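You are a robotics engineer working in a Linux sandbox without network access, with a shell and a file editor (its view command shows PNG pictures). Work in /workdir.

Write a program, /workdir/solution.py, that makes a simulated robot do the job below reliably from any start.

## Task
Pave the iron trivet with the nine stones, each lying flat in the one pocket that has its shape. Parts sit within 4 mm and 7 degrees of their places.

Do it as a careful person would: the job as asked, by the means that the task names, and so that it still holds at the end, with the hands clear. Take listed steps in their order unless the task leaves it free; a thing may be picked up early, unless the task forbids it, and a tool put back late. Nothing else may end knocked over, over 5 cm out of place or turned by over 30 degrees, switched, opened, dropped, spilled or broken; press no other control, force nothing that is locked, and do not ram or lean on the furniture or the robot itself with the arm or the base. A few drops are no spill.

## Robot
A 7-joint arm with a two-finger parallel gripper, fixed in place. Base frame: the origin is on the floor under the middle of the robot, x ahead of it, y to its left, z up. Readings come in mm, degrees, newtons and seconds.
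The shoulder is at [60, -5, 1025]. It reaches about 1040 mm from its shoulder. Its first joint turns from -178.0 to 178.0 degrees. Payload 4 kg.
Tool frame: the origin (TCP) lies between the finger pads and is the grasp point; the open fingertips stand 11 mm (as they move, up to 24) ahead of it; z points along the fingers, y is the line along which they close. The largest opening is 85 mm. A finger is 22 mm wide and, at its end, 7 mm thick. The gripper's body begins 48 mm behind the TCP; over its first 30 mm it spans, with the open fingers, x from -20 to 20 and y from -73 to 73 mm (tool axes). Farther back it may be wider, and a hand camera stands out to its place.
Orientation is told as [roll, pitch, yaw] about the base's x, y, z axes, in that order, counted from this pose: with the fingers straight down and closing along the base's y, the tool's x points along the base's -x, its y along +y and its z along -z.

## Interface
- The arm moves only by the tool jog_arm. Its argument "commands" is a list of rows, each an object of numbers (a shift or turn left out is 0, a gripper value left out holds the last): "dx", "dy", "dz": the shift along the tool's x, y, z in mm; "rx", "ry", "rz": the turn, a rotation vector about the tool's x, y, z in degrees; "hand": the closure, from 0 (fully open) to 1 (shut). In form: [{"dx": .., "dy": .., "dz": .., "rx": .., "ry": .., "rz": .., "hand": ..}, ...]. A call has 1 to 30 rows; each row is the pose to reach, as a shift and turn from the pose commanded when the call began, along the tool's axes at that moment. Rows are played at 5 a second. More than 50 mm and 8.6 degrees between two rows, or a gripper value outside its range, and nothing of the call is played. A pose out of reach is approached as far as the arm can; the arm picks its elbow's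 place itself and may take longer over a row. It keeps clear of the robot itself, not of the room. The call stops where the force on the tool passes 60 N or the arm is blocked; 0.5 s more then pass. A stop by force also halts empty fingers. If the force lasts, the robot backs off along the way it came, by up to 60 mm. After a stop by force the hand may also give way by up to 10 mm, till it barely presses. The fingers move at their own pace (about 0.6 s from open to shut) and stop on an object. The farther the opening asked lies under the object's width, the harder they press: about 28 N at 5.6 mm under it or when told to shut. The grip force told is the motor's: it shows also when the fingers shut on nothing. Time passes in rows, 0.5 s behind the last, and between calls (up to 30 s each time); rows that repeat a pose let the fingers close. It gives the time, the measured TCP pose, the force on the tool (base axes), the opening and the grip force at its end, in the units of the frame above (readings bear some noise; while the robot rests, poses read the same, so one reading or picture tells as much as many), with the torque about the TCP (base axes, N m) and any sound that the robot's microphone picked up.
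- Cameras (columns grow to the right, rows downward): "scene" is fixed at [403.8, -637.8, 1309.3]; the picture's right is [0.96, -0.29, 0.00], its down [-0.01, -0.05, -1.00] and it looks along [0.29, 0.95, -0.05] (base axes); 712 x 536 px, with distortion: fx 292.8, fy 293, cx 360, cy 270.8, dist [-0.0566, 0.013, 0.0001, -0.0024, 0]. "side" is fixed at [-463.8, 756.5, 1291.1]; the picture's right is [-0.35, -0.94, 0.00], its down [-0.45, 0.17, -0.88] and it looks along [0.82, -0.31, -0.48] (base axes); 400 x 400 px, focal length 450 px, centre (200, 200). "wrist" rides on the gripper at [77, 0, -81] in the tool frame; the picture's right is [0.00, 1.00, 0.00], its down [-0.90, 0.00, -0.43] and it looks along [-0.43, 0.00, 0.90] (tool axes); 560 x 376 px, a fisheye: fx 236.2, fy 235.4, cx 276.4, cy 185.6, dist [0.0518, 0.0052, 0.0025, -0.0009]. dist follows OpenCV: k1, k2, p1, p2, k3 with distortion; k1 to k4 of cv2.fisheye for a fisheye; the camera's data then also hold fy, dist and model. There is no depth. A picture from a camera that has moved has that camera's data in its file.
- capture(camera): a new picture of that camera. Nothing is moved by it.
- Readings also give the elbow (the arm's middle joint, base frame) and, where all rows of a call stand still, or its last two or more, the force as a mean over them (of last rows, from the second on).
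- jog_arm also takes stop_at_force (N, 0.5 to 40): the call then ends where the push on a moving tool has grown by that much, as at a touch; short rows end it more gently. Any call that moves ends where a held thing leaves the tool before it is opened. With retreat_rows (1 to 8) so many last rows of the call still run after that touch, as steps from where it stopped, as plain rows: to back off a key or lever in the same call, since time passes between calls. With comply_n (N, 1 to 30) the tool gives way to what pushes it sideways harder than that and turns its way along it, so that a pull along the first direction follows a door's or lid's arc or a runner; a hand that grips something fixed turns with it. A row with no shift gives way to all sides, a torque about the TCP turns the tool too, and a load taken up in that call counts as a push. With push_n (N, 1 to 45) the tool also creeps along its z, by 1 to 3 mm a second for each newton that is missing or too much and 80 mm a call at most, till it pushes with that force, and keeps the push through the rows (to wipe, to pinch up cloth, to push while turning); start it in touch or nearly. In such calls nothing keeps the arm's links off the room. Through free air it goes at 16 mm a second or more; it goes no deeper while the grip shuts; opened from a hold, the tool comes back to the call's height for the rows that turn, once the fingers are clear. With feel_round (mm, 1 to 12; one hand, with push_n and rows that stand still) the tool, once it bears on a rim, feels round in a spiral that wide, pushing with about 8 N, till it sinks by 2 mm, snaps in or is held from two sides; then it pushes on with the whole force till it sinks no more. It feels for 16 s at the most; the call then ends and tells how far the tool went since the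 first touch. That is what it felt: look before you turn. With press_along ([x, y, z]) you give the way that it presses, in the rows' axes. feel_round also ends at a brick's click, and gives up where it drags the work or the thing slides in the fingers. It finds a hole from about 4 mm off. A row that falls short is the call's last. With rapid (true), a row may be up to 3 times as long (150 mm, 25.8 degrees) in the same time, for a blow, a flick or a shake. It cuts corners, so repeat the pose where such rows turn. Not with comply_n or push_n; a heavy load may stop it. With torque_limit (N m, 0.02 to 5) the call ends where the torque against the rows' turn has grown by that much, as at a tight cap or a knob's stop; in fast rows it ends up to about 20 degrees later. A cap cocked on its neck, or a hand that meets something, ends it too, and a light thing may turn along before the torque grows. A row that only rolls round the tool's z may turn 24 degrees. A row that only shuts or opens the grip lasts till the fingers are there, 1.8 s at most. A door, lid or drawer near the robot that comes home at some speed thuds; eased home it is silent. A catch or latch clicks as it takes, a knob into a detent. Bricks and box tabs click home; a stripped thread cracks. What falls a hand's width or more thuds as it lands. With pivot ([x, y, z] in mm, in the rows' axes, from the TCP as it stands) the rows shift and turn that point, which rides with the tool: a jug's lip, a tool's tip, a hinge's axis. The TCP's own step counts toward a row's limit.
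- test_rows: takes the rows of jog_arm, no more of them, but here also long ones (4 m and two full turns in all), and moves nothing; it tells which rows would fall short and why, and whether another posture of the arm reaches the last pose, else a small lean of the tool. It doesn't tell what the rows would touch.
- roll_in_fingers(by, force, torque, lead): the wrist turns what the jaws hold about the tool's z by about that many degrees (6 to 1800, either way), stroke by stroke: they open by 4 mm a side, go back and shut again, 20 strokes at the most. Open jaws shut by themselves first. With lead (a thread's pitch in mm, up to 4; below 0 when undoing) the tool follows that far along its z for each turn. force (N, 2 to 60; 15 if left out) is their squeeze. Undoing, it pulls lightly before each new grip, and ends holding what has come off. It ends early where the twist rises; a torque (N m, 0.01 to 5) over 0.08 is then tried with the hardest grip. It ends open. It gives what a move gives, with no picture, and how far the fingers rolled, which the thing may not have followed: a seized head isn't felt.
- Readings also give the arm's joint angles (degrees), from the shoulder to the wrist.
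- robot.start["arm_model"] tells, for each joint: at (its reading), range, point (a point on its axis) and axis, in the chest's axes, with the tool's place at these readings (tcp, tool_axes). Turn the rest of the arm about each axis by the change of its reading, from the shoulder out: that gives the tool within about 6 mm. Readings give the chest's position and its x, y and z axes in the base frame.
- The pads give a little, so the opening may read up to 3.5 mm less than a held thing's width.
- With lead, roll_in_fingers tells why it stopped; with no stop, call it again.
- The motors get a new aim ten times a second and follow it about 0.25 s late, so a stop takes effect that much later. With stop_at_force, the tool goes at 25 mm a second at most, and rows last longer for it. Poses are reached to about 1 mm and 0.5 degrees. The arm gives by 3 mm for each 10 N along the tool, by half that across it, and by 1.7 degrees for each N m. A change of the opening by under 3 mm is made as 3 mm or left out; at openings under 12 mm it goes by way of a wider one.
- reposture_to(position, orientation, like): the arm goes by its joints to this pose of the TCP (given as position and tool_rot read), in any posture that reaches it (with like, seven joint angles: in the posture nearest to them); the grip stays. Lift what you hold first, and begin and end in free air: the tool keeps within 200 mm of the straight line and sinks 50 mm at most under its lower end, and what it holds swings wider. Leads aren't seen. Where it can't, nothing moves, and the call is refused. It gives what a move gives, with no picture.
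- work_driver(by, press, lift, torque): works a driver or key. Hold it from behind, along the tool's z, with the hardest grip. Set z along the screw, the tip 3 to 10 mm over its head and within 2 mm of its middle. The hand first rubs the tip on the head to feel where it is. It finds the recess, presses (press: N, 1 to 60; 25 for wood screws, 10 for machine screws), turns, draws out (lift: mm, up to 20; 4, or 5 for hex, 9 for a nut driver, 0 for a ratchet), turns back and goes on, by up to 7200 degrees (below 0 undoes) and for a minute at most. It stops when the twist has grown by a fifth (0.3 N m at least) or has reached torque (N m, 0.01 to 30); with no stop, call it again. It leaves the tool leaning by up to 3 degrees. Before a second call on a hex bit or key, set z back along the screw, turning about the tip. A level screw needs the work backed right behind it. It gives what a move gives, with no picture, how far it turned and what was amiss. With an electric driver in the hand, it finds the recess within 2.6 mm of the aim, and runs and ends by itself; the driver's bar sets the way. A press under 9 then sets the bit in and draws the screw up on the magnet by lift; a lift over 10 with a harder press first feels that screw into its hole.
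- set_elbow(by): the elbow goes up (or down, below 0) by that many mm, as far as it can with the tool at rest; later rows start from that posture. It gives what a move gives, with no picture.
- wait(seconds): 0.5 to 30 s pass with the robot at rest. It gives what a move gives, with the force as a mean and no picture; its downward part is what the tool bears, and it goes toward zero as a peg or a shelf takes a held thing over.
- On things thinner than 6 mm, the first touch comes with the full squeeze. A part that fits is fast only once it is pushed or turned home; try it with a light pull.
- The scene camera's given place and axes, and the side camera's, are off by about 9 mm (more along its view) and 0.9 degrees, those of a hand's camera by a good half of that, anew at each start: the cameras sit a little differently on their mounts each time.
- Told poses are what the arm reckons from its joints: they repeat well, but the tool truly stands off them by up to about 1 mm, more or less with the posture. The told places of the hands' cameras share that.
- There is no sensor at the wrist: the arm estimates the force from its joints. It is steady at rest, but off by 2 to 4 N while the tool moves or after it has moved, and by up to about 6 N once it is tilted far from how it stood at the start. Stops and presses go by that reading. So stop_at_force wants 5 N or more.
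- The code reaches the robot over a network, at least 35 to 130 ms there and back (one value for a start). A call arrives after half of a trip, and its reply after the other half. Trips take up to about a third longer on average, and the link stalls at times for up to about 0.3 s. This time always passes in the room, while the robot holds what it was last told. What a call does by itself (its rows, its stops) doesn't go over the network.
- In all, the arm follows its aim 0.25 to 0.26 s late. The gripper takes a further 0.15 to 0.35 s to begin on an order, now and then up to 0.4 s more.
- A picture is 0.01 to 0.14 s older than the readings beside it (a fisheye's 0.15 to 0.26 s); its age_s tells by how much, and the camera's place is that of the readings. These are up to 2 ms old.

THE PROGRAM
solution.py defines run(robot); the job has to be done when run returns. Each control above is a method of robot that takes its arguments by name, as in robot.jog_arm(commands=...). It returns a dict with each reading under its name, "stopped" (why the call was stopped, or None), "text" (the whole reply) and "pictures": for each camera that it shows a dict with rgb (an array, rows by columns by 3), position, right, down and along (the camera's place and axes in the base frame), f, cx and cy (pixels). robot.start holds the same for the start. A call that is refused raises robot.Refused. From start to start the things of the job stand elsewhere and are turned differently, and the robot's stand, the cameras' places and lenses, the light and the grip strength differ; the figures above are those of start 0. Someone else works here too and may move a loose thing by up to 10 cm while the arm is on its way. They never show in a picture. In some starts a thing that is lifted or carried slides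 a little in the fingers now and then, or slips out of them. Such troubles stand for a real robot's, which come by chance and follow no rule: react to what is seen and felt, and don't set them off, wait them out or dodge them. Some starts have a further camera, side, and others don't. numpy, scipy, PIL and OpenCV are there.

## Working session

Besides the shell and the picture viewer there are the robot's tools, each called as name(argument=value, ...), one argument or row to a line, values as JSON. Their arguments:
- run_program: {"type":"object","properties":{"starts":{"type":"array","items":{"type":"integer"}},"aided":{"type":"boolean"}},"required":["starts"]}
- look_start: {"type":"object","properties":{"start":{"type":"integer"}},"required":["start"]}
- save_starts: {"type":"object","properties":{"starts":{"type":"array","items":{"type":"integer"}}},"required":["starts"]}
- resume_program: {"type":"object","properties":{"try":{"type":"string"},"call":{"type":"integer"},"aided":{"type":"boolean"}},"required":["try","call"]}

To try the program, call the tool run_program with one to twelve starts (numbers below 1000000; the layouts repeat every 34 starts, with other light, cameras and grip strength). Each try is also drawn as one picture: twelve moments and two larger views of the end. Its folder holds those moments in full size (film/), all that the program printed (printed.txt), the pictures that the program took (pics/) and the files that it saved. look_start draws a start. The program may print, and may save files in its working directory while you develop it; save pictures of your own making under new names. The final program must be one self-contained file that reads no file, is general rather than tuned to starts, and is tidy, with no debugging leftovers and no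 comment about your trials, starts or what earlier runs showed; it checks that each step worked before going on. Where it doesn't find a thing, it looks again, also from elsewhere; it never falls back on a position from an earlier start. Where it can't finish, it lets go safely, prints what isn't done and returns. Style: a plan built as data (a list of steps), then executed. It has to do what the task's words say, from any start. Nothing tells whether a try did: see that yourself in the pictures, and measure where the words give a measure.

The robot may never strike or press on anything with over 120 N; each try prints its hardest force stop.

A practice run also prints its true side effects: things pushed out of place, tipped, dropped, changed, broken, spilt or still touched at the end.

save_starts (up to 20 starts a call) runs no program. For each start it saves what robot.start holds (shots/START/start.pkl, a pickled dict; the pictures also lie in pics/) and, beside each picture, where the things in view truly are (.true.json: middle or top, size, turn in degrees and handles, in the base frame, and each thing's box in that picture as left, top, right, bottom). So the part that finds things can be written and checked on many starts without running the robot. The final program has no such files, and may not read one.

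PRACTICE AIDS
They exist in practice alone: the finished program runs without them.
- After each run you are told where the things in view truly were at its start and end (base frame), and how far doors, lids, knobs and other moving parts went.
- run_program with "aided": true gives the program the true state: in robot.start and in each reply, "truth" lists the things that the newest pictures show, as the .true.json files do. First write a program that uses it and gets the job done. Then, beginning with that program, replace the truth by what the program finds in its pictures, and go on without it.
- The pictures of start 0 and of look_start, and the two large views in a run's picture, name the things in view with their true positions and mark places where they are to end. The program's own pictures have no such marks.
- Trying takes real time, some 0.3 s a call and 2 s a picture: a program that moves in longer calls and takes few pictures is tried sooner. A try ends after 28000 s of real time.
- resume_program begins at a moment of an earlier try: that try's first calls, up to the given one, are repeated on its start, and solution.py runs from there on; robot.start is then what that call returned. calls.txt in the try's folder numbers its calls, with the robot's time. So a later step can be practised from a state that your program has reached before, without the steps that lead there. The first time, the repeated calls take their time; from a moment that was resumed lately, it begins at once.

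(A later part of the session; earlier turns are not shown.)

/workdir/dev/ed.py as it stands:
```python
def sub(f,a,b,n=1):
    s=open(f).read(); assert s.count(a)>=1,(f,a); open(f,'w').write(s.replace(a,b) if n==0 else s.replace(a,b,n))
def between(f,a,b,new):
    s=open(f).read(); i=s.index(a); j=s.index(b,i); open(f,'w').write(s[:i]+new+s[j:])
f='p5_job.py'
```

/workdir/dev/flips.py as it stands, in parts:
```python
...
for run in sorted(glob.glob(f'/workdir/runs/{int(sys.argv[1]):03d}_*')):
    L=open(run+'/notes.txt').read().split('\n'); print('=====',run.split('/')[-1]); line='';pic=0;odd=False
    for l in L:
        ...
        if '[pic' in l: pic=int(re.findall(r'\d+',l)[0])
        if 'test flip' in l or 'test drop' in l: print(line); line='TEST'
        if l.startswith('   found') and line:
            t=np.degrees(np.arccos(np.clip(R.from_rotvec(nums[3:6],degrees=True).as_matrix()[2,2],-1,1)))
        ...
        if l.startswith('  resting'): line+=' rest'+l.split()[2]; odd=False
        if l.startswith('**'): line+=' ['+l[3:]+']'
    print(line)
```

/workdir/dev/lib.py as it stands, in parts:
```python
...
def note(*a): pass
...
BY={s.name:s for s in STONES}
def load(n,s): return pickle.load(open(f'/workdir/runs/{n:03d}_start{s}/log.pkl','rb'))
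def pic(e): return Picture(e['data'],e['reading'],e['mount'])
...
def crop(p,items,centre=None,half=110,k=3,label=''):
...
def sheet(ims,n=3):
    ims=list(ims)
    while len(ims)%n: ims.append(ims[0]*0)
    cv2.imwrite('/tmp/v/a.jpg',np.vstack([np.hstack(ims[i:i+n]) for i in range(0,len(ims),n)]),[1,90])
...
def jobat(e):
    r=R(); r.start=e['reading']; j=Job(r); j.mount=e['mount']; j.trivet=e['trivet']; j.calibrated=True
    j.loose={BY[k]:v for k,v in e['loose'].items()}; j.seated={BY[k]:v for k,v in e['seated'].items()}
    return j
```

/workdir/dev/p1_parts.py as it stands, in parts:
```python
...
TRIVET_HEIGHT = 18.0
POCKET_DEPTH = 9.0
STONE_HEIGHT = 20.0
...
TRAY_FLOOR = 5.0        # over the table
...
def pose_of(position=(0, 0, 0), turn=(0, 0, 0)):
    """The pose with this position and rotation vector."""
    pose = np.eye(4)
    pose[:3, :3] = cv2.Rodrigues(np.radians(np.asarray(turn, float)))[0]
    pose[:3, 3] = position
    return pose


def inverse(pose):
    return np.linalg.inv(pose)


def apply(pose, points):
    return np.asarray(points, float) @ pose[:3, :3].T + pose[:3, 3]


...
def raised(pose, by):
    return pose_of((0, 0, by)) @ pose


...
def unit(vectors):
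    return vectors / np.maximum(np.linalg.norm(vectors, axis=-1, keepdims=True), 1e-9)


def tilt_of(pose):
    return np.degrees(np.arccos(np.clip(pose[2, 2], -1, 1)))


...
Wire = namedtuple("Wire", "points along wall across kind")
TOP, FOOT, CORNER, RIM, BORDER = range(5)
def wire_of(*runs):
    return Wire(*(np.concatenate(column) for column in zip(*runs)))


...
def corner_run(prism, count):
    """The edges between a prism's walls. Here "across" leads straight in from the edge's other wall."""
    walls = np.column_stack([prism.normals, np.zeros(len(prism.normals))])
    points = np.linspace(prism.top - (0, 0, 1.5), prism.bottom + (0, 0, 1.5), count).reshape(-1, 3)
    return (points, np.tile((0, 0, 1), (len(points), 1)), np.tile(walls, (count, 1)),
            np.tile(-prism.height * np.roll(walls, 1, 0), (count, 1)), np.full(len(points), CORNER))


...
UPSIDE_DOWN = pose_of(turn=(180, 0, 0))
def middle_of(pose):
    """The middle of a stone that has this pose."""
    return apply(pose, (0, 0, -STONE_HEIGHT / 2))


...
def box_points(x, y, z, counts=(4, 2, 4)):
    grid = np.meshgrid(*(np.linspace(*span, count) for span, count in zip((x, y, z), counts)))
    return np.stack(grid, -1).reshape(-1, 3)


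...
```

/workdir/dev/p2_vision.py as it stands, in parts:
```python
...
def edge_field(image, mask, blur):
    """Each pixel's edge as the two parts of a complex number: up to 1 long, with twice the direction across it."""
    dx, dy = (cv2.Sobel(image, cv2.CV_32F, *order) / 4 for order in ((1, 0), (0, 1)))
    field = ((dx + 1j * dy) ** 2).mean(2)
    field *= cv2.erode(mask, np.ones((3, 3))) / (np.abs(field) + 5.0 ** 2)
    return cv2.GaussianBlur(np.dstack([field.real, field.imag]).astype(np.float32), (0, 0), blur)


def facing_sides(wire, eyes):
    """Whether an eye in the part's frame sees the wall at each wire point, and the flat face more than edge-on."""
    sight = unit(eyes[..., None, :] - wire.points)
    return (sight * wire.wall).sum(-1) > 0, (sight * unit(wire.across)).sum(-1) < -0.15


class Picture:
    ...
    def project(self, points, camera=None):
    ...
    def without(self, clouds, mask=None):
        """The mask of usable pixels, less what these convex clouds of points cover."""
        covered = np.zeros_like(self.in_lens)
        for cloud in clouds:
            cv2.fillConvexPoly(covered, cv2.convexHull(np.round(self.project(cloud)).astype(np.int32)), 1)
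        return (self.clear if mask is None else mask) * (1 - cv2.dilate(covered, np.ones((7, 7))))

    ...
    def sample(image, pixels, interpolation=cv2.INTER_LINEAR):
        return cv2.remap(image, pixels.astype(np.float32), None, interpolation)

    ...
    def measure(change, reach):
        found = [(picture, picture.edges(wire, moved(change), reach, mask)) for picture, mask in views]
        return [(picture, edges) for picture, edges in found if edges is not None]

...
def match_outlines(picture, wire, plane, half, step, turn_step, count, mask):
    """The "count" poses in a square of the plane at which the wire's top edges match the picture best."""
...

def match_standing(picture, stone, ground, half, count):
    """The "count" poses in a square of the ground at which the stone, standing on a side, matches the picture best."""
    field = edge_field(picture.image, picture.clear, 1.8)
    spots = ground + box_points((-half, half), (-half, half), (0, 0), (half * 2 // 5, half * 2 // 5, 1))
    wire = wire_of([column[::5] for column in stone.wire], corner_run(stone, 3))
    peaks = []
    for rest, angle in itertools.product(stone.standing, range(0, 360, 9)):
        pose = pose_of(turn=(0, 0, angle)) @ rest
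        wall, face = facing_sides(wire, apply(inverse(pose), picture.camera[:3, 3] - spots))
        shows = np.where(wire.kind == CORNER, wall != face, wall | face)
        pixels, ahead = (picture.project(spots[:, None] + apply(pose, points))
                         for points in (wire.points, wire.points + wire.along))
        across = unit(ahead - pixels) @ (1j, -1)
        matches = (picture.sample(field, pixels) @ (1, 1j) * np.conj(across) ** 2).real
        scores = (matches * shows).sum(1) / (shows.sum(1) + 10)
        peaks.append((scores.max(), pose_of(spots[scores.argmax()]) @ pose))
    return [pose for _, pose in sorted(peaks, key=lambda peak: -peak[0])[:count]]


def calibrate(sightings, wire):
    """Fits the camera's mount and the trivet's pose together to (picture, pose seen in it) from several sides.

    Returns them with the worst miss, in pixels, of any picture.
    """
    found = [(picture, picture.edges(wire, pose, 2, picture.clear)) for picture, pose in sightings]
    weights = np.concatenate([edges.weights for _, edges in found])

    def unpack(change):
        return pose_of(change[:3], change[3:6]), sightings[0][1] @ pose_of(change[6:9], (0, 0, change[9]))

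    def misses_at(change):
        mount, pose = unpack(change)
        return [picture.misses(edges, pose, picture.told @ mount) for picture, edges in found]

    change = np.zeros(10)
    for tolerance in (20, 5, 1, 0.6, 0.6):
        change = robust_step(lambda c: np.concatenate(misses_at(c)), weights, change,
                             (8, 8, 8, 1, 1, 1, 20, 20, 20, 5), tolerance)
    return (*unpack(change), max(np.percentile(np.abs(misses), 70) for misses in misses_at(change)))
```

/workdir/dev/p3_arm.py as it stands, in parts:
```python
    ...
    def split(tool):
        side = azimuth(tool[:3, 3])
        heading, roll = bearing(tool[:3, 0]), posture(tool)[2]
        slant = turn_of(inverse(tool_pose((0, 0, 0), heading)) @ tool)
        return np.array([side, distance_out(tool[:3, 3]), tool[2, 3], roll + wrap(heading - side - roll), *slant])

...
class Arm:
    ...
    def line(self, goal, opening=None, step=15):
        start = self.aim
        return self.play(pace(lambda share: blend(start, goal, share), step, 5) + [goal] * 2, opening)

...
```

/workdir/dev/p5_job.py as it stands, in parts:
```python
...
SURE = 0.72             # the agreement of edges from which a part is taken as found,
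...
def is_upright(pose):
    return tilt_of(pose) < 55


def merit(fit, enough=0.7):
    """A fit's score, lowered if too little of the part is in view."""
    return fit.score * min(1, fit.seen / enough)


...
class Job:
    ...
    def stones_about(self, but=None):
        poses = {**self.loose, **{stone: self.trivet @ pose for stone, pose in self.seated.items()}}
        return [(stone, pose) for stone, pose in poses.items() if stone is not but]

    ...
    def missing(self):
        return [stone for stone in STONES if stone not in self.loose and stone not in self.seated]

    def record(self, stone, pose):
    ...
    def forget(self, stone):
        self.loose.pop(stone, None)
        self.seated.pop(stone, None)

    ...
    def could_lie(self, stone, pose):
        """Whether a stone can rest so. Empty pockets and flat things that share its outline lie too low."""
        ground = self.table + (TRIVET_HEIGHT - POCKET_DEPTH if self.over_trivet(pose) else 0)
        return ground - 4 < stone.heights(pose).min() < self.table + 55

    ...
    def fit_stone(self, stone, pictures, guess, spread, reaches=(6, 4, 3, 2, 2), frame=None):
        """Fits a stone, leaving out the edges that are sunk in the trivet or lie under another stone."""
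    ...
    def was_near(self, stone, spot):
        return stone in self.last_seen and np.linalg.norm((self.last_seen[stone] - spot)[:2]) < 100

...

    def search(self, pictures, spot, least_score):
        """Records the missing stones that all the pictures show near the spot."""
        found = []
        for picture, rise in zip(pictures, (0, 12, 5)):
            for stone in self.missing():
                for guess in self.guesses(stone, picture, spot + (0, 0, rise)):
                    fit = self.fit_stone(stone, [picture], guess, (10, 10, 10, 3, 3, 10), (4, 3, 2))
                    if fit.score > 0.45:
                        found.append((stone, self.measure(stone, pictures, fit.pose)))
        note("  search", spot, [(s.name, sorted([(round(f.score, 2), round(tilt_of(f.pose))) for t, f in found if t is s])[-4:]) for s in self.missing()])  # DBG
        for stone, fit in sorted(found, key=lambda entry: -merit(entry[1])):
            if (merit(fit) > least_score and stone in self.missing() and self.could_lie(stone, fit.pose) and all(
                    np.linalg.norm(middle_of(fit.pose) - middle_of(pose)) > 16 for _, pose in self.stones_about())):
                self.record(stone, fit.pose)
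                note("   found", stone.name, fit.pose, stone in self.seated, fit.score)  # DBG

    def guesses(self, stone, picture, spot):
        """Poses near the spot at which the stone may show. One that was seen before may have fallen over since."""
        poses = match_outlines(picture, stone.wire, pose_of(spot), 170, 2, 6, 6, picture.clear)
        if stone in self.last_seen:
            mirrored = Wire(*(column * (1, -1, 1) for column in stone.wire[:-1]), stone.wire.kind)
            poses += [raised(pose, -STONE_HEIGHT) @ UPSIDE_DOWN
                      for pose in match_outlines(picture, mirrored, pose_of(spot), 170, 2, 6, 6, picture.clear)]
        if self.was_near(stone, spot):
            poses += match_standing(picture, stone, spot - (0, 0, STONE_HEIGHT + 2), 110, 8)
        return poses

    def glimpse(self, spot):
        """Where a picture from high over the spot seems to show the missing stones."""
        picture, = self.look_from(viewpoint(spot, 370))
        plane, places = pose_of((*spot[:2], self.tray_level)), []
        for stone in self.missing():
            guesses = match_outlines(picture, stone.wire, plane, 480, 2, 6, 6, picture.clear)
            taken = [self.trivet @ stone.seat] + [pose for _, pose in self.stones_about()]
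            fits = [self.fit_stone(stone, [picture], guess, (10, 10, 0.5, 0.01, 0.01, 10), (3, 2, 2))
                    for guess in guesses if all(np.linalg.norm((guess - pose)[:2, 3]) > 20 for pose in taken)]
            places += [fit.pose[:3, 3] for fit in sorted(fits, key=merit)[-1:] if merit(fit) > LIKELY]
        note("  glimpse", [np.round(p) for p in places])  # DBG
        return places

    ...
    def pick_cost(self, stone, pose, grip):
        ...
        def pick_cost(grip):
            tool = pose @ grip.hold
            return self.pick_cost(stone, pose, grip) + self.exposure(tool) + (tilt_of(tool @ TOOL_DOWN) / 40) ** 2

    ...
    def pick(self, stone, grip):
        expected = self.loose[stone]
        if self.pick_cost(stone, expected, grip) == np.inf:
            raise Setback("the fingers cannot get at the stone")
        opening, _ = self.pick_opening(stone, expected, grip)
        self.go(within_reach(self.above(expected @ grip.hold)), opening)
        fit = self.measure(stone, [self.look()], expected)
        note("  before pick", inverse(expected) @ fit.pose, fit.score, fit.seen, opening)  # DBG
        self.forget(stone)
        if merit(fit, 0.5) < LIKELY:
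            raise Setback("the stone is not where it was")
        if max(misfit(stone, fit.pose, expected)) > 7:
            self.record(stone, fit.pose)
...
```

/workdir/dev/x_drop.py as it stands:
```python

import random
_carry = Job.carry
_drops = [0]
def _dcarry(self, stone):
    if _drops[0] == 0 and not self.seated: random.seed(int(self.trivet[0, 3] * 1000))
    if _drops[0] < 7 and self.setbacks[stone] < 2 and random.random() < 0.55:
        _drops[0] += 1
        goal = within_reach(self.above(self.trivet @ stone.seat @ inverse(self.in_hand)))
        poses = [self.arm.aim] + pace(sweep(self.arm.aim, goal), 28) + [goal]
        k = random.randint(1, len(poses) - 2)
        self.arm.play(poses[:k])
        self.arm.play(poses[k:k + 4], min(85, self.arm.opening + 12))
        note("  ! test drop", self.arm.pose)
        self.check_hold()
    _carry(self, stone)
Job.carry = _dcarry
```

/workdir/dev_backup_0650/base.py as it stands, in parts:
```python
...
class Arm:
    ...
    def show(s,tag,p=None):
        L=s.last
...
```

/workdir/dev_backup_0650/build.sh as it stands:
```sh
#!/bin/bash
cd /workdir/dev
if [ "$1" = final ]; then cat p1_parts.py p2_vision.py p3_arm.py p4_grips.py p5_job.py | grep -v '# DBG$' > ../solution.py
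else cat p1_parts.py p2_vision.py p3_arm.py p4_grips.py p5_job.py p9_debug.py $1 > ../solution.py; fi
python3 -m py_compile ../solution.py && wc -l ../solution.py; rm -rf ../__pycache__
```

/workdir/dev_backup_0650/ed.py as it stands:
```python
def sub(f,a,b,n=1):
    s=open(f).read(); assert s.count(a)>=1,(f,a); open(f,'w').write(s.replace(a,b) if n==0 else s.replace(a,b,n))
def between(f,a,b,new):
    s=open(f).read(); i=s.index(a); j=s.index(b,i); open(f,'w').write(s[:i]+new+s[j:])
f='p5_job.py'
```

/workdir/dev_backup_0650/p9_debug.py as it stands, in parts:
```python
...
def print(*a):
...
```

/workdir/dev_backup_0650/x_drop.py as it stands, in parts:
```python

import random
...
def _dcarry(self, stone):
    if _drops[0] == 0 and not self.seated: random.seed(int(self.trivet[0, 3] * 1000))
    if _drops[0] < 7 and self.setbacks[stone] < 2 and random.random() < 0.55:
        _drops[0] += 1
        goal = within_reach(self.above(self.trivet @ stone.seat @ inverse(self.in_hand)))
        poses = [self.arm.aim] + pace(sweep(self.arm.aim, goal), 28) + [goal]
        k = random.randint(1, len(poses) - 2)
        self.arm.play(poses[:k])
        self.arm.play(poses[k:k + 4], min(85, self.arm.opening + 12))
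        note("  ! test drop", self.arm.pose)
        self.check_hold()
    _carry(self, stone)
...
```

View /tmp/v/a.jpg

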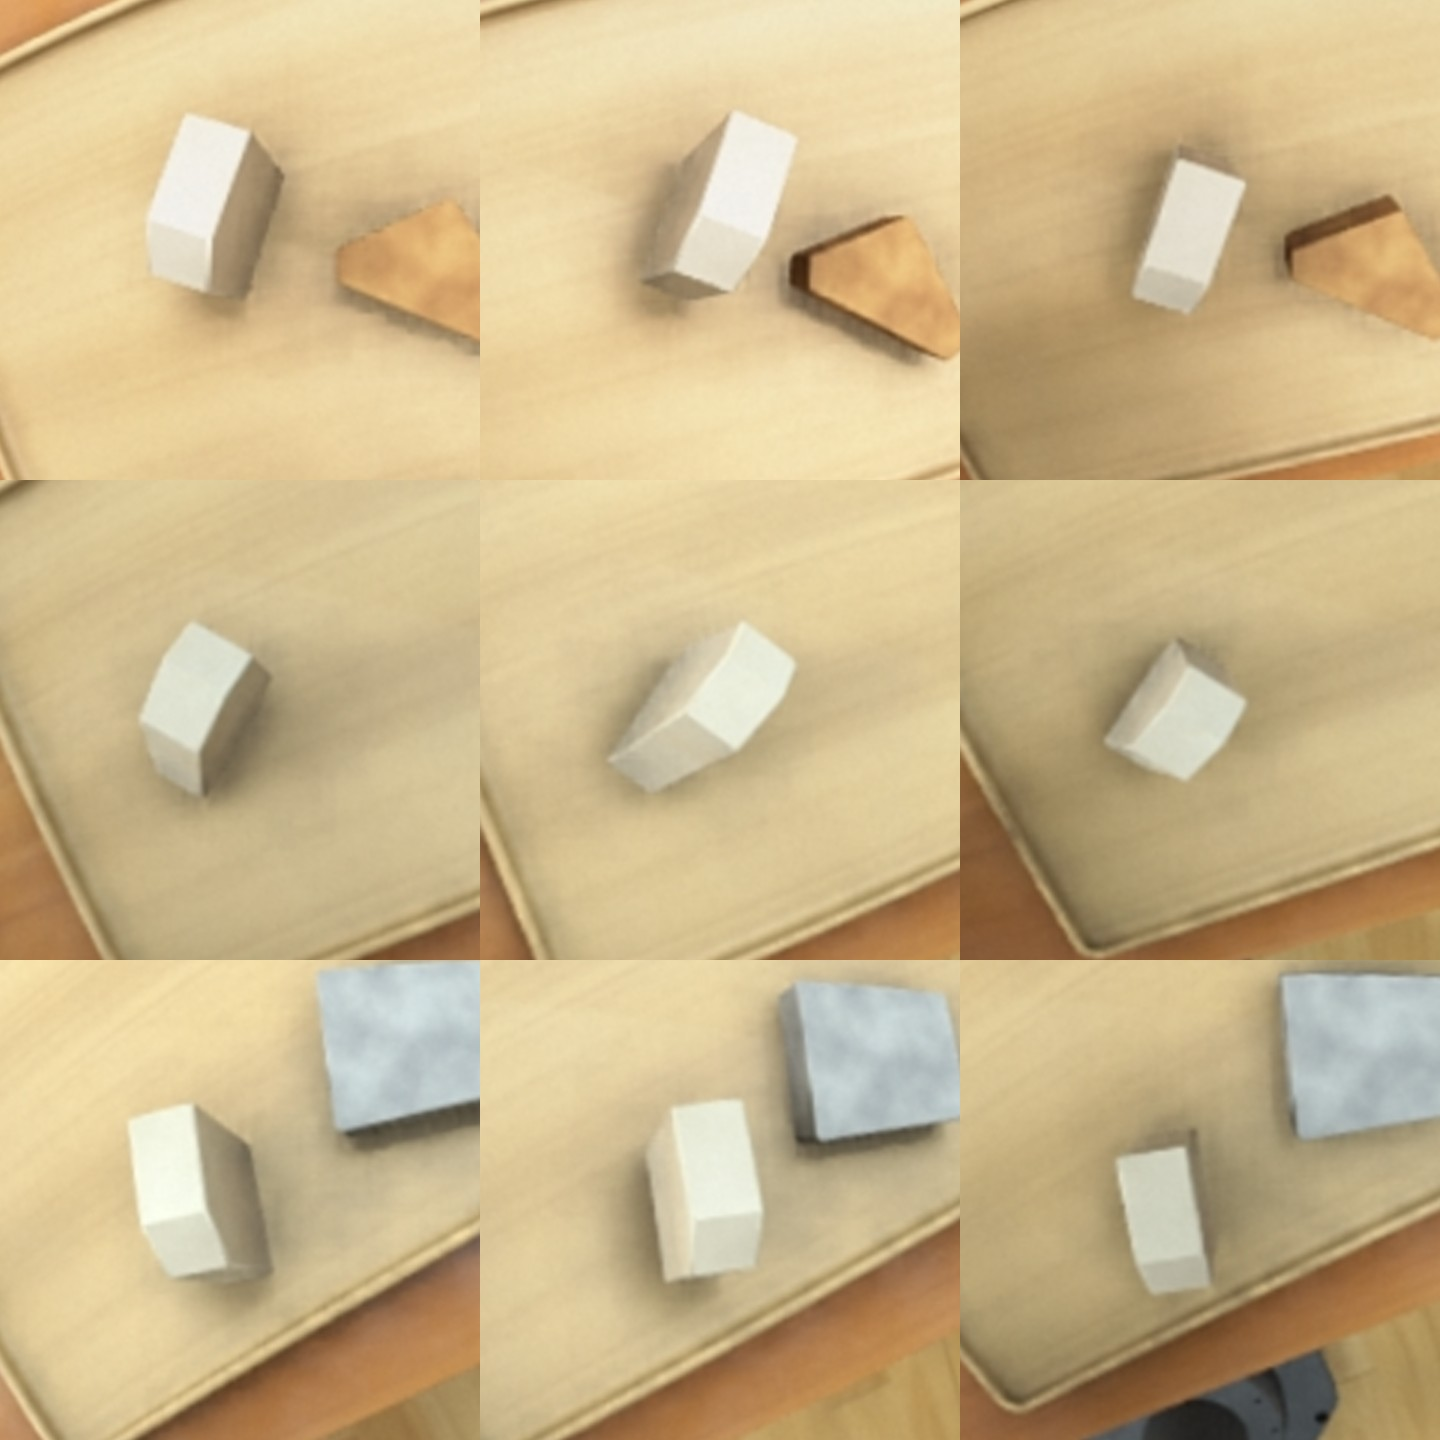

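```bash
cd /workdir/dev && cat > /tmp/e7.py <<'E'
exec(open('/workdir/dev/ed.py').read())
f='p2_vision.py'
between(f,'def match_standing','def calibrate','''def match_standing(views, stone, spots, count):
    """The "count" poses, on these spots of the ground, at which the stone standing on a side matches all views best."""
    fields = [(picture, edge_field(picture.image, mask, BLUR)) for picture, mask in views]
    wire = wire_of([column[::6] for column in stone.wire], corner_run(stone, 3))
    peaks = []
    for rest, angle in itertools.product(stone.standing, range(0, 360, 9)):
        pose = pose_of(turn=(0, 0, angle)) @ rest
        scores = np.zeros(len(spots))
        for picture, field in fields:
            wall, face = facing_sides(wire, apply(inverse(pose), picture.camera[:3, 3] - spots))
            shows = np.where(wire.kind == CORNER, wall != face, wall | face)
            pixels, ahead = (picture.project(spots[:, None] + apply(pose, points))
                             for points in (wire.points, wire.points + wire.along))
            across = unit(ahead - pixels) @ (1j, -1)
            matches = (picture.sample(field, pixels) @ (1, 1j) * np.conj(across) ** 2).real
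            scores += (matches * shows).sum(1) / (shows.sum(1) + 10)
        peaks.append((scores.max(), pose_of(spots[scores.argmax()]) @ pose))
    return [pose for _, pose in sorted(peaks, key=lambda peak: -peak[0])[:count]]


''')
E
python3 /tmp/e7.py
cat > standset.py <<'E'
exec(open('/workdir/dev/lib.py').read())
import re,time
SZ={(48,62):'grey corner',(56,53):'brown shield',(61,45):'beige corner',(65,50):'brown wedge',(57,60):'beige centre',(59,53):'grey block',(42,69):'beige long',(67,37):'grey trapezium',(61,56):'brown corner'}
cases=[]
for run,st in ((11,11),(11,15),(12,16),(12,17),(12,18)):
    L=load(run,st); N=open(f'/workdir/runs/{run:03d}_start{st}/notes.txt').read().split('\n'); seen=set()
    for k,l in enumerate(N):
        if l.startswith('  search') and all('[pic' in x for x in N[k-3:k]):
            ii=[int(re.findall(r'\d+',x)[0]) for x in N[k-3:k]]; spot=np.array([float(x) for x in re.findall(r'-?\d+\.\d+',l)[:3]])
            for t in L[ii[0]]['truth']:
                if 'stone' in t['name'] and 70<t.get('tilt',0)<110 and np.linalg.norm(np.array(t['centre'][:2])-spot[:2])<100 and tuple(t['centre']) not in seen:
                    seen.add(tuple(t['centre'])); cases.append((run,st,[L[i] for i in ii],ii,SZ[tuple(round(x) for x in t['size'][:2])],spot,t))
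pickle.dump(cases,open('/workdir/dev/stand.pkl','wb')); print(len(cases))
E
python3 standset.py
cat > /tmp/t8.py <<'E'
exec(open('/workdir/dev/lib.py').read())
import time
BLUR=float(sys.argv[1]); out=[]
for run,st,E,ii,name,spot,t in pickle.load(open('/workdir/dev/stand.pkl','rb')):
    s=BY[name]; j=jobat(E[0]); ps=[pic(e) for e in E]; t0=time.time()
    spots=np.array([*spot[:2],j.table+3])+box_points((-100,100),(-100,100),(0,0),(41,41,1))
    G=match_standing([(p,p.without([apply(q,o.skin) for o,q in j.stones_about(s)])) for p in ps],s,spots,10)
    M=[j.measure(s,ps,g) for g in G]; sc=np.array([merit(m) for m in M]); b=M[sc.argmax()]
    out.append('%d:%d %s r%d s%.2f e%.0f'%(st,ii[0],name[::3],np.argmax(sc>sc.max()-.02),sc.max(),np.linalg.norm(middle_of(b.pose)-t['centre'])))
print(BLUR,time.time()-t0,' | '.join(out))
E
(OMP_NUM_THREADS=1 python3 /tmp/t8.py 1.8 & OMP_NUM_THREADS=1 python3 /tmp/t8.py 2.8; wait)
```

```text
40
2.8 7.171143054962158 11:14 gyreu r0 s0.83 e2 | 11:28 bgcn r3 s0.79 e1 | 11:49 bwwg r0 s0.92 e2 | 11:65 bwcn r0 s0.82 e3 | 11:80 bglg r0 s0.91 e5 | 15:14 gyreu r2 s0.95 e4 | 15:24 bgcn r0 s0.77 e1 | 15:34 bglg r0 s0.96 e3 | 15:49 bwcn r0 s0.82 e4 | 15:117 bwcn r0 s0.83 e4 | 16:29 bgcn r3 s0.51 e125 | 16:50 bwwg r0 s0.90 e2 | 16:60 gylk r0 s0.85 e3 | 16:75 bglg r6 s0.90 e3 | 16:126 bwwg r0 s0.84 e2 | 16:145 bglg r2 s0.81 e3 | 17:21 bgcn r0 s0.80 e1 | 17:31 gyreu r0 s0.86 e3 | 17:41 bwwg r2 s0.91 e1 | 17:57 bwcn r0 s0.85 e3 | 17:72 bglg r1 s0.92 e4 | 17:103 bgcn r2 s0.81 e1 | 17:140 bgcn r0 s0.78 e1 | 17:173 bglg r0 s0.83 e4 | 17:192 gyreu r0 s0.92 e2 | 18:14 gyreu r0 s0.88 e3 | 18:24 bgcn r6 s0.84 e1 | 18:52 bglg r3 s0.86 e4 | 18:62 gylk r0 s0.83 e4 | 18:72 gyoe r0 s0.89 e3 | 18:82 bwwg r0 s0.84 e1 | 18:87 bwwg r0 s0.91 e1 | 18:124 gyoe r0 s0.82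 e5 | 18:160 bgcn r6 s0.75 e1 | 18:189 gylk r0 s0.80 e4 | 18:208 bglg r0 s0.75 e4 | 18:282 gyreu r4 s0.54 e137 | 18:287 gyreu r0 s0.88 e2 | 18:292 gyreu r0 s0.85 e2 | 18:297 gyreu r0 s0.85 e2
1.8 6.85931396484375 11:14 gyreu r0 s0.83 e2 | 11:28 bgcn r2 s0.79 e1 | 11:49 bwwg r0 s0.92 e2 | 11:65 bwcn r0 s0.82 e3 | 11:80 bglg r0 s0.91 e5 | 15:14 gyreu r1 s0.95 e4 | 15:24 bgcn r0 s0.77 e1 | 15:34 bglg r0 s0.96 e3 | 15:49 bwcn r0 s0.82 e4 | 15:117 bwcn r0 s0.83 e4 | 16:29 bgcn r2 s0.51 e125 | 16:50 bwwg r0 s0.90 e2 | 16:60 gylk r0 s0.85 e3 | 16:75 bglg r4 s0.90 e3 | 16:126 bwwg r0 s0.84 e2 | 16:145 bglg r0 s0.81 e3 | 17:21 bgcn r0 s0.80 e1 | 17:31 gyreu r0 s0.86 e3 | 17:41 bwwg r0 s0.91 e1 | 17:57 bwcn r0 s0.85 e3 | 17:72 bglg r0 s0.92 e4 | 17:103 bgcn r3 s0.82 e1 | 17:140 bgcn r0 s0.78 e1 | 17:173 bglg r0 s0.83 e4 | 17:192 gyreu r0 s0.92 e2 | 18:14 gyreu r0 s0.88 e3 | 18:24 bgcn r3 s0.84 e1 | 18:52 bglg r1 s0.86 e4 | 18:62 gylk r0 s0.83 e4 | 18:72 gyoe r0 s0.89 e3 | 18:82 bwwg r0 s0.84 e1 | 18:87 bwwg r0 s0.91 e1 | 18:124 gyoe r0 s0.82 e5 | 18:160 bgcn r3 s0.75 e1 | 18:189 gylk r0 s0.80 e4 | 18:208 bglg r0 s0.75 e4 | 18:282 gyreu r5 s0.54 e137 | 18:287 gyreu r0 s0.88 e2 | 18:292 gyreu r0 s0.85 e2 | 18:297 gyreu r0 s0.85 e2
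```

```bash
cd /workdir/dev && cat > /tmp/t9.py <<'E'
exec(open('/workdir/dev/lib.py').read())
ims=[]
for run,st,E,ii,name,spot,t in pickle.load(open('/workdir/dev/stand.pkl','rb')):
    if (st,ii[0]) in ((16,29),(18,282)):
        print(st,name,spot,t['centre'],t['tilt'],t['foot_top_z'])
        ims+=[crop(pic(e),[],centre=pic(e).project(np.array(t['centre'])),half=70) for e in E]
sheet(ims,3)
E
python3 /tmp/t9.py; grep -n "def guesses" -A14 p5_job.py
```

```text
16 beige corner [519.11 248.55 783.76] [516.0, 245.0, 812.0] 90 [778.0, 845.0]
18 grey trapezium [593.19 245.73 784.56] [593.0, 236.0, 801.0] 90 [780.0, 823.0]
279:    def guesses(self, stone, picture, spot):
280-        """Poses near the spot at which the stone may show. One that was seen before may have fallen over since."""
281-        poses = match_outlines(picture, stone.wire, pose_of(spot), 170, 2, 6, 6, picture.clear)
282-        if stone in self.last_seen:
283-            mirrored = Wire(*(column * (1, -1, 1) for column in stone.wire[:-1]), stone.wire.kind)
284-            poses += [raised(pose, -STONE_HEIGHT) @ UPSIDE_DOWN
285-                      for pose in match_outlines(picture, mirrored, pose_of(spot), 170, 2, 6, 6, picture.clear)]
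286-        if self.was_near(stone, spot):
287-            poses += match_standing(picture, stone, spot - (0, 0, STONE_HEIGHT + 2), 110, 8)
288-        return poses
289-
290-    def glimpse(self, spot):
291-        """Where a picture from high over the spot seems to show the missing stones."""
292-        picture, = self.look_from(viewpoint(spot, 370))
293-        plane, places = pose_of((*spot[:2], self.tray_level)), []
```

View /tmp/v/a.jpg

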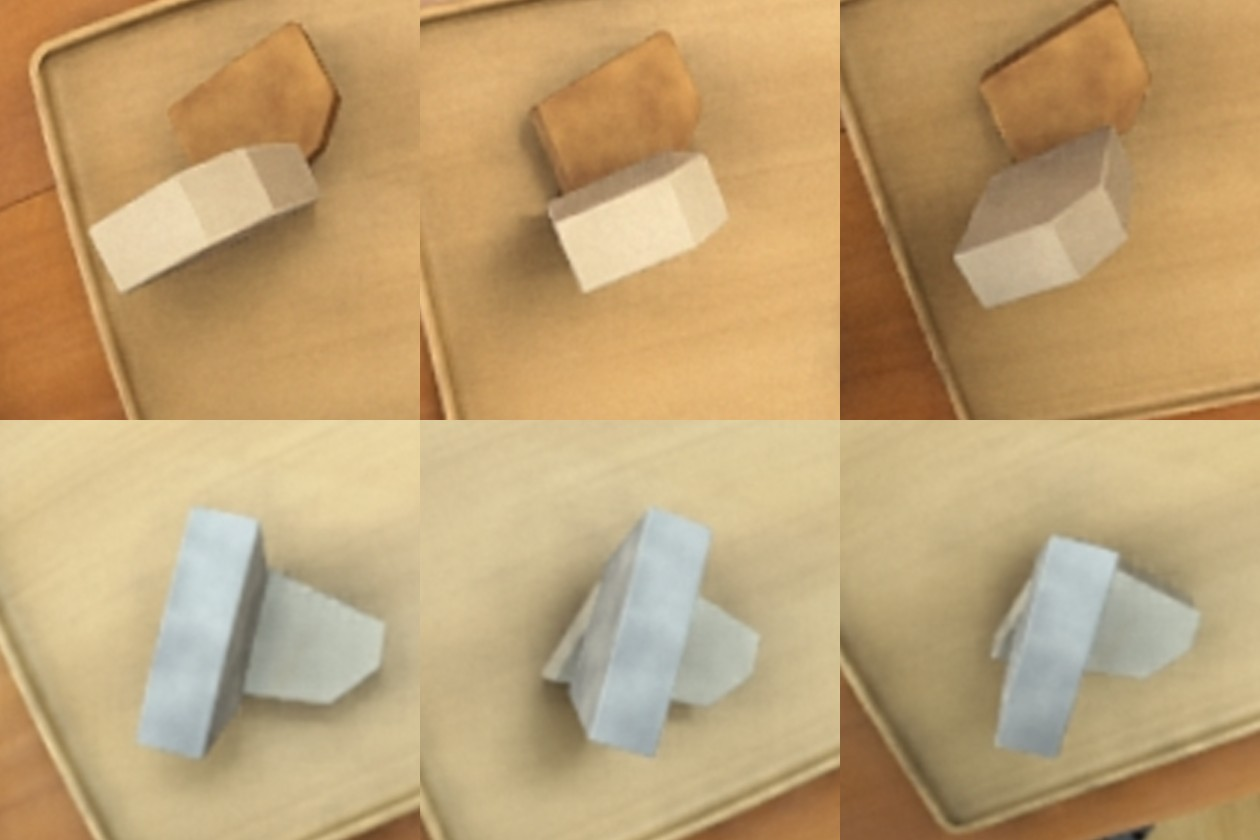

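```bash
cd /workdir/dev && cat > /tmp/e8.py <<'E'
exec(open('/workdir/dev/ed.py').read())
f='p2_vision.py'
sub(f,'def match_standing(views, stone, spots, count):','def match_standing(pictures, stone, ground, half, count):')
sub(f,'''    """The "count" poses, on these spots of the ground, at which the stone standing on a side matches all views best."""
    fields = [(picture, edge_field(picture.image, mask, BLUR)) for picture, mask in views]
''','''    """The "count" poses in a square of the ground at which the stone, standing on a side, matches the pictures best."""
    fields = [(picture, edge_field(picture.image, picture.clear, 1.8)) for picture in pictures]
    spots = ground + box_points((-half, half), (-half, half), (0, 0), (half * 2 // 5 + 1, half * 2 // 5 + 1, 1))
''')
f='p5_job.py'
between(f,'''    def search(self''','''    def glimpse''','''    def search(self, pictures, spot, least_score):
        """Records the missing stones that all the pictures show near the spot; those far off it have to match better."""
        def rank(fit):
            return merit(fit) - max(0, np.linalg.norm(fit.pose[:2, 3] - spot[:2]) - 130) / 500

        def is_free(pose):
            return all(np.linalg.norm(middle_of(pose) - middle_of(other)) > 16 for _, other in self.stones_about())

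        found = []
        for stone in self.missing():
            for guesses in self.guesses(stone, pictures, spot):
                fits = [self.measure(stone, pictures, guess) for guess in guesses]
                fits = [fit for fit in fits if self.could_lie(stone, fit.pose) and is_free(fit.pose)]
                note("  search", spot, stone.name, sorted([(round(rank(f), 2), round(tilt_of(f.pose))) for f in fits])[-4:])  # DBG
                found += [(stone, fit) for fit in fits]
                if any(rank(fit) > SURE + 0.03 for fit in fits):
                    break
        for stone, fit in sorted(found, key=lambda entry: -rank(entry[1])):
            if rank(fit) > least_score and stone in self.missing() and is_free(fit.pose):
                self.record(stone, fit.pose)
                note("   found", stone.name, fit.pose, stone in self.seated, fit.score)  # DBG

    def guesses(self, stone, pictures, spot):
        """Batches of poses near the spot at which the stone may show. One seen before may have fallen over since."""
        mirrored = Wire(*(column * (1, -1, 1) for column in stone.wire[:-1]), stone.wire.kind)
        fits = []
        for picture, rise in zip(pictures, (0, 12, 5)):
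            plane = raised(pose_of(spot), rise)
            poses = match_outlines(picture, stone.wire, plane, 170, 2, 6, 6, picture.clear)
            if stone in self.last_seen:
                poses += [raised(pose, -STONE_HEIGHT) @ UPSIDE_DOWN
                          for pose in match_outlines(picture, mirrored, plane, 170, 2, 6, 6, picture.clear)]
            fits += [self.fit_stone(stone, [picture], pose, (10, 10, 10, 3, 3, 10), (4, 3, 2)) for pose in poses]
        yield [fit.pose for fit in fits if fit.score > 0.45]
        if self.was_near(stone, spot):
            for ground in (TRAY_FLOOR / 2, TRIVET_HEIGHT, STONE_HEIGHT + 7, TRIVET_HEIGHT - POCKET_DEPTH):
                yield match_standing(pictures, stone, (*spot[:2], self.table + ground), 100, 12)

''')
sub(f,'''        if self.pick_cost(stone, expected, grip) == np.inf:
''','''        if self.pick_cost(stone, expected, grip) == np.inf:
            self.forget(stone)
''')
E
python3 /tmp/e8.py
cat > /tmp/t8.py <<'E'
exec(open('/workdir/dev/lib.py').read())
import time
out=[]
for run,st,E,ii,name,spot,t in pickle.load(open('/workdir/dev/stand.pkl','rb'))[int(sys.argv[1])::2]:
    s=BY[name]; j=jobat(E[0]); ps=[pic(e) for e in E]; t0=time.time()
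    j.missing=lambda: [s] if s not in j.loose else []; j.forget(s); j.last_seen[s]=spot
    j.search(ps,spot,SURE)
    out.append('%d:%d %s %.0fs'%(st,ii[0],'t%.0f e%.0f'%(tilt_of(j.loose[s]),np.linalg.norm(middle_of(j.loose[s])-t['centre'])) if s in j.loose else 'MISS',time.time()-t0))
print(' | '.join(out))
E
(OMP_NUM_THREADS=1 python3 /tmp/t8.py 0 & OMP_NUM_THREADS=1 python3 /tmp/t8.py 1; wait)
```

```text
11:14 t90 e2 9s | 11:49 t90 e2 6s | 11:80 t90 e5 12s | 15:24 t90 e1 11s | 15:49 t90 e4 12s | 16:29 t90 e2 21s | 16:60 t89 e3 10s | 16:126 t90 e2 7s | 17:21 t90 e1 11s | 17:41 t86 e1 7s | 17:72 t90 e4 11s | 17:140 t90 e1 11s | 17:192 t90 e2 9s | 18:24 t90 e1 11s | 18:62 t90 e4 10s | 18:82 t90 e1 7s | 18:124 t90 e5 11s | 18:189 t90 e4 9s | 18:282 t91 e2 15s | 18:292 t90 e2 9s
11:28 t90 e1 11s | 11:65 t90 e3 11s | 15:14 t85 e4 8s | 15:34 t90 e3 11s | 15:117 t90 e4 12s | 16:50 t90 e2 7s | 16:75 t90 e3 11s | 16:145 t90 e3 11s | 17:31 t90 e3 8s | 17:57 t90 e3 11s | 17:103 t90 e1 11s | 17:173 t90 e4 11s | 18:14 t90 e3 9s | 18:52 t90 e4 11s | 18:72 t90 e3 11s | 18:87 t90 e1 7s | 18:160 t90 e1 40s | 18:208 t90 e4 21s | 18:287 t90 e2 9s | 18:297 t90 e2 8s
```

```bash
cd /workdir/dev && python3 - <<'E'
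exec(open('/workdir/dev/ed.py').read())
sub(f,"sorted(found, key=lambda entry: -rank(entry[1])):","sorted(found, key=lambda entry: -rank(entry[1]) - 0.03 * is_upright(entry[1].pose)):")
sub('x_drop.py','_drops[0] < 7 and self.setbacks[stone] < 2 and random.random() < 0.55','_drops[0] < 10 and self.setbacks[stone] < 2 and random.random() < 0.7')
sub('flips.py',"if 'test flip' in l or 'test drop' in l: print(line); line='TEST'","if 'test flip' in l or 'test drop' in l: line+=' ||T'")
sub('flips.py',"""if l.startswith('**'): line+=' ['+l[3:]+']'""","""if l.startswith('**') and not (line.endswith('||T') and 'slipped' in l): line+=' ['+l[3:]+']'""")
sub('flips.py',"line='';pic=0","line='.';pic=0")
sub('flips.py',"if l.startswith('   found') and line:","if l.startswith('   found') and len(line)>1:")
E
./build.sh x_drop.py
```

```text
1628 ../solution.py
```

run_program(
  starts=[19,21,22,23],
  aided=true,
)

```text
start 19: the program ran to its end; ended at 2532 s after 922 calls; force stops 0; side effects: none; picture: runs/013_start19/film.png
truly, at the start (base frame, mm): iron trivet middle [439.0, 463.0, 769.0], turned -50.0 degrees; beige stone middle [331.0, 613.0, 775.0], turned 4.0 degrees; grey stone middle [258.0, 538.0, 775.0], turned 103.0 degrees; brown stone middle [227.0, 631.0, 775.0], turned 110.0 degrees; brown stone middle [127.0, 659.0, 775.0], turned 1.0 degrees; beige stone middle [191.0, 736.0, 775.0], turned 2.0 degrees; grey stone middle [655.0, 135.0, 775.0], turned -81.0 degrees; grey stone middle [578.0, 230.0, 775.0], turned 175.0 degrees; brown stone middle [658.0, 288.0, 775.0], turned 50.0 degrees; beige stone middle [735.0, 198.0, 775.0], turned 110.0 degrees; beech stone tray middle [658.0, 213.0, 766.0], turned -50.0 degrees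; sunset slide middle [725.0, 378.0, 761.0], turned -38.0 degrees; meadow slide middle [771.0, 332.0, 761.0], turned -45.0 degrees
truly, at the end (base frame, mm): iron trivet middle [439.0, 463.0, 769.0], turned -50.0 degrees; beige stone middle [358.0, 480.0, 779.0], turned -50.0 degrees; grey stone middle [381.0, 427.0, 779.0], turned -49.0 degrees; brown stone middle [431.0, 383.0, 779.0], turned -50.0 degrees; brown stone middle [410.0, 510.0, 779.0], turned -50.0 degrees; beige stone middle [426.0, 465.0, 779.0], turned -50.0 degrees; grey stone middle [477.0, 421.0, 779.0], turned -50.0 degrees; grey stone middle [442.0, 547.0, 779.0], turned -51.0 degrees; brown stone middle [479.0, 508.0, 779.0], turned -50.0 degrees; beige stone middle [735.0, 198.0, 775.0], turned 110.0 degrees; walnut stone tray middle [228.0, 635.0, 766.0], turned -42.0 degrees; lighter safety catch middle [624.0, 590.0, 789.0], slid to 0.0 (shut 0.0, open 14.0); long candle lighter middle [652.0, 649.0, 772.0], turned -25.0 degrees; beech stone tray middle [658.0, 213.0, 766.0], turned -50.0 degrees; lighter button middle [642.0, 628.0, 789.0], slid to -0.0 (shut 0.0, open 3.0); sunset slide middle [725.0, 378.0, 761.0], turned -38.0 degrees
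truly, parts that move: lighter safety catch slides from 0 (shut) to 14 (open) mm: 0 at the start, 0 to 0 on the way, 0 at the end; lighter button slides from 0 (shut) to 3 (open) mm: -0 at the start, -0 to -0 on the way, -0 at the end; test key slides from 0 (shut) to 3 (open) mm: -0 at the start, -0 to -0 on the way, -0 at the end
beige corner: not found
grey corner: the stone slipped out of the fingers
grey corner: the stone slipped out of the fingers
beige corner: not found
brown shield: the stone slipped out of the fingers
beige corner: not found
brown wedge: the stone slipped out of the fingers
beige corner: the stone lies otherwise than it seemed to
brown wedge: the stone slipped out of the fingers
beige long: the stone slipped out of the fingers
beige centre: the stone slipped out of the fingers
grey block: the stone slipped out of the fingers
grey trapezium: the stone slipped out of the fingers
grey trapezium: the stone slipped out of the fingers
grey trapezium: the stone is not where it was
Not in their pockets: beige corner

start 21: the program ran to its end; ended at 746 s after 364 calls; force stops 0; side effects: none; picture: runs/013_start21/film.png
truly, at the start (base frame, mm): iron trivet middle [472.0, 549.0, 769.0], turned 52.0 degrees; beige stone middle [324.0, 673.0, 775.0], turned 2.0 degrees; grey stone middle [248.0, 601.0, 775.0], turned 100.0 degrees; brown stone middle [220.0, 695.0, 775.0], turned 108.0 degrees; brown stone middle [122.0, 728.0, 775.0], turned -1.0 degrees; beige stone middle [188.0, 802.0, 775.0], turned 0.0 degrees; grey stone middle [656.0, 192.0, 775.0], turned -72.0 degrees; grey stone middle [565.0, 275.0, 775.0], turned -176.0 degrees; brown stone middle [637.0, 344.0, 775.0], turned 58.0 degrees; beige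 stone middle [726.0, 266.0, 775.0], turned 118.0 degrees; beech stone tray middle [647.0, 270.0, 766.0], turned -42.0 degrees
truly, at the end (base frame, mm): iron trivet middle [472.0, 549.0, 769.0], turned 52.0 degrees; beige stone middle [473.0, 466.0, 779.0], turned 52.0 degrees; grey stone middle [520.0, 500.0, 779.0], turned 53.0 degrees; brown stone middle [553.0, 557.0, 779.0], turned 53.0 degrees; brown stone middle [432.0, 510.0, 779.0], turned 52.0 degrees; beige stone middle [474.0, 534.0, 779.0], turned 52.0 degrees; grey stone middle [505.0, 594.0, 779.0], turned 52.0 degrees; grey stone middle [390.0, 533.0, 779.0], turned 51.0 degrees; brown stone middle [420.0, 578.0, 779.0], turned 53.0 degrees; beige stone middle [455.0, 632.0, 779.0], turned 52.0 degrees; lighter safety catch middle [624.0, 661.0, 789.0], slid to 0.0 (shut 0.0, open 14.0); long candle lighter middle [652.0, 719.0, 772.0], turned -25.0 degrees; lighter button middle [642.0, 699.0, 789.0], slid to -0.0 (shut 0.0, open 3.0); walnut stone tray middle [222.0, 700.0, 766.0], turned -45.0 degrees; sunset slide middle [725.0, 449.0, 761.0], turned -38.0 degrees; beech stone tray middle [648.0, 270.0, 766.0], turned -42.0 degrees
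truly, parts that move: lighter safety catch slides from 0 (shut) to 14 (open) mm: 0 at the start, 0 to 0 on the way, 0 at the end; lighter button slides from 0 (shut) to 3 (open) mm: -0 at the start, -0 to -0 on the way, -0 at the end; test key slides from 0 (shut) to 3 (open) mm: -0 at the start, -0 to -0 on the way, -0 at the end
brown shield: the stone is not where it was
brown shield: the stone slipped out of the fingers
brown wedge: the stone slipped out of the fingers
beige centre: the stone slipped out of the fingers
grey block: the stone slipped out of the fingers
grey trapezium: the stone slipped out of the fingers
grey trapezium: the stone slipped out of the fingers
All nine stones lie in their pockets.

start 22: the program ran to its end; ended at 566 s after 350 calls; force stops 0; side effects: none; picture: runs/013_start22/film.png
truly, at the start (base frame, mm): iron trivet middle [359.0, 414.0, 769.0], turned -40.0 degrees; beige stone middle [284.0, 591.0, 775.0], turned -3.0 degrees; grey stone middle [203.0, 525.0, 775.0], turned 96.0 degrees; brown stone middle [183.0, 622.0, 775.0], turned 103.0 degrees; brown stone middle [88.0, 662.0, 775.0], turned -6.0 degrees; beige stone middle [160.0, 730.0, 775.0], turned -5.0 degrees; grey stone middle [590.0, 130.0, 775.0], turned -76.0 degrees; grey stone middle [505.0, 218.0, 775.0], turned -180.0 degrees; brown stone middle [581.0, 283.0, 775.0], turned 55.0 degrees; beige stone middle [665.0, 200.0, 775.0], turned 115.0 degrees; walnut stone tray middle [185.0, 626.0, 766.0], turned -49.0 degrees
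truly, at the end (base frame, mm): iron trivet middle [359.0, 414.0, 769.0], turned -40.0 degrees; beige stone middle [276.0, 417.0, 779.0], turned -40.0 degrees; grey stone middle [308.0, 368.0, 779.0], turned -39.0 degrees; brown stone middle [365.0, 333.0, 779.0], turned -39.0 degrees; brown stone middle [322.0, 455.0, 779.0], turned -39.0 degrees; beige stone middle [344.0, 413.0, 779.0], turned -40.0 degrees; grey stone middle [403.0, 379.0, 779.0], turned -40.0 degrees; grey stone middle [345.0, 496.0, 779.0], turned -40.0 degrees; brown stone middle [389.0, 466.0, 779.0], turned -40.0 degrees; beige stone middle [441.0, 428.0, 779.0], turned -40.0 degrees; walnut stone tray middle [185.0, 626.0, 766.0], turned -49.0 degrees; beech stone tray middle [587.0, 208.0, 766.0], turned -46.0 degrees; lighter safety catch middle [554.0, 590.0, 789.0], slid to 0.0 (shut 0.0, open 14.0); sunset slide middle [654.0, 378.0, 761.0], turned -38.0 degrees; long candle lighter middle [581.0, 649.0, 772.0], turned -25.0 degrees; lighter button middle [571.0, 628.0, 789.0], slid to -0.0 (shut 0.0, open 3.0)
truly, parts that move: lighter safety catch slides from 0 (shut) to 14 (open) mm: 0 at the start, 0 to 0 on the way, 0 at the end; lighter button slides from 0 (shut) to 3 (open) mm: -0 at the start, -0 to -0 on the way, -0 at the end; test key slides from 0 (shut) to 3 (open) mm: -0 at the start, -0 to -0 on the way, -0 at the end
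brown shield: the stone slipped out of the fingers
beige corner: the stone slipped out of the fingers
beige corner: the stone slipped out of the fingers
brown wedge: the stone slipped out of the fingers
beige centre: the stone slipped out of the fingers
brown corner: the stone slipped out of the fingers
beige centre: the stone slipped out of the fingers
grey trapezium: the stone slipped out of the fingers
grey trapezium: the stone slipped out of the fingers
grey block: the stone slipped out of the fingers
All nine stones lie in their pockets.

start 23: the program ran to its end; ended at 1236 s after 545 calls; force stops 0; side effects: none; picture: runs/013_start23/film.png
truly, at the start (base frame, mm): iron trivet middle [459.0, 395.0, 769.0], turned -45.0 degrees; beige stone middle [363.0, 574.0, 775.0], turned 3.0 degrees; grey stone middle [289.0, 500.0, 775.0], turned 102.0 degrees; brown stone middle [259.0, 593.0, 775.0], turned 109.0 degrees; brown stone middle [160.0, 623.0, 775.0], turned 1.0 degrees; beige stone middle [224.0, 699.0, 775.0], turned 2.0 degrees; grey stone middle [668.0, 145.0, 775.0], turned -72.0 degrees; grey stone middle [578.0, 228.0, 775.0], turned -176.0 degrees; brown stone middle [650.0, 297.0, 775.0], turned 58.0 degrees; beige stone middle [738.0, 219.0, 775.0], turned 118.0 degrees; beech stone tray middle [660.0, 223.0, 766.0], turned -42.0 degrees
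truly, at the end (base frame, mm): iron trivet middle [459.0, 395.0, 769.0], turned -45.0 degrees; beige stone middle [376.0, 403.0, 779.0], turned -45.0 degrees; grey stone middle [404.0, 354.0, 779.0], turned -45.0 degrees; brown stone middle [457.0, 314.0, 779.0], turned -45.0 degrees; brown stone middle [427.0, 438.0, 779.0], turned -44.0 degrees; beige stone middle [444.0, 395.0, 779.0], turned -45.0 degrees; grey stone middle [500.0, 356.0, 779.0], turned -45.0 degrees; grey stone middle [454.0, 478.0, 779.0], turned -46.0 degrees; brown stone middle [494.0, 444.0, 779.0], turned -45.0 degrees; beige stone middle [542.0, 401.0, 779.0], turned -46.0 degrees; beech stone tray middle [660.0, 223.0, 766.0], turned -42.0 degrees; walnut stone tray middle [267.0, 592.0, 766.0], turned -47.0 degrees; lighter safety catch middle [660.0, 555.0, 789.0], slid to 0.0 (shut 0.0, open 14.0); long candle lighter middle [687.0, 613.0, 772.0], turned -25.0 degrees; sunset slide middle [760.0, 343.0, 761.0], turned -38.0 degrees; lighter button middle [677.0, 593.0, 789.0], slid to -0.0 (shut 0.0, open 3.0)
truly, parts that move: lighter safety catch slides from 0 (shut) to 14 (open) mm: 0 at the start, 0 to 0 on the way, 0 at the end; lighter button slides from 0 (shut) to 3 (open) mm: -0 at the start, -0 to -0 on the way, -0 at the end; test key slides from 0 (shut) to 3 (open) mm: -0 at the start, -0 to -0 on the way, -0 at the end
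brown shield: the stone slipped out of the fingers
brown wedge: the stone slipped out of the fingers
beige long: the stone slipped out of the fingers
beige long: the stone slipped out of the fingers
beige centre: the stone slipped out of the fingers
grey trapezium: the stone slipped out of the fingers
grey trapezium: the stone slipped out of the fingers
brown corner: the stone slipped out of the fingers
All nine stones lie in their pockets.
```

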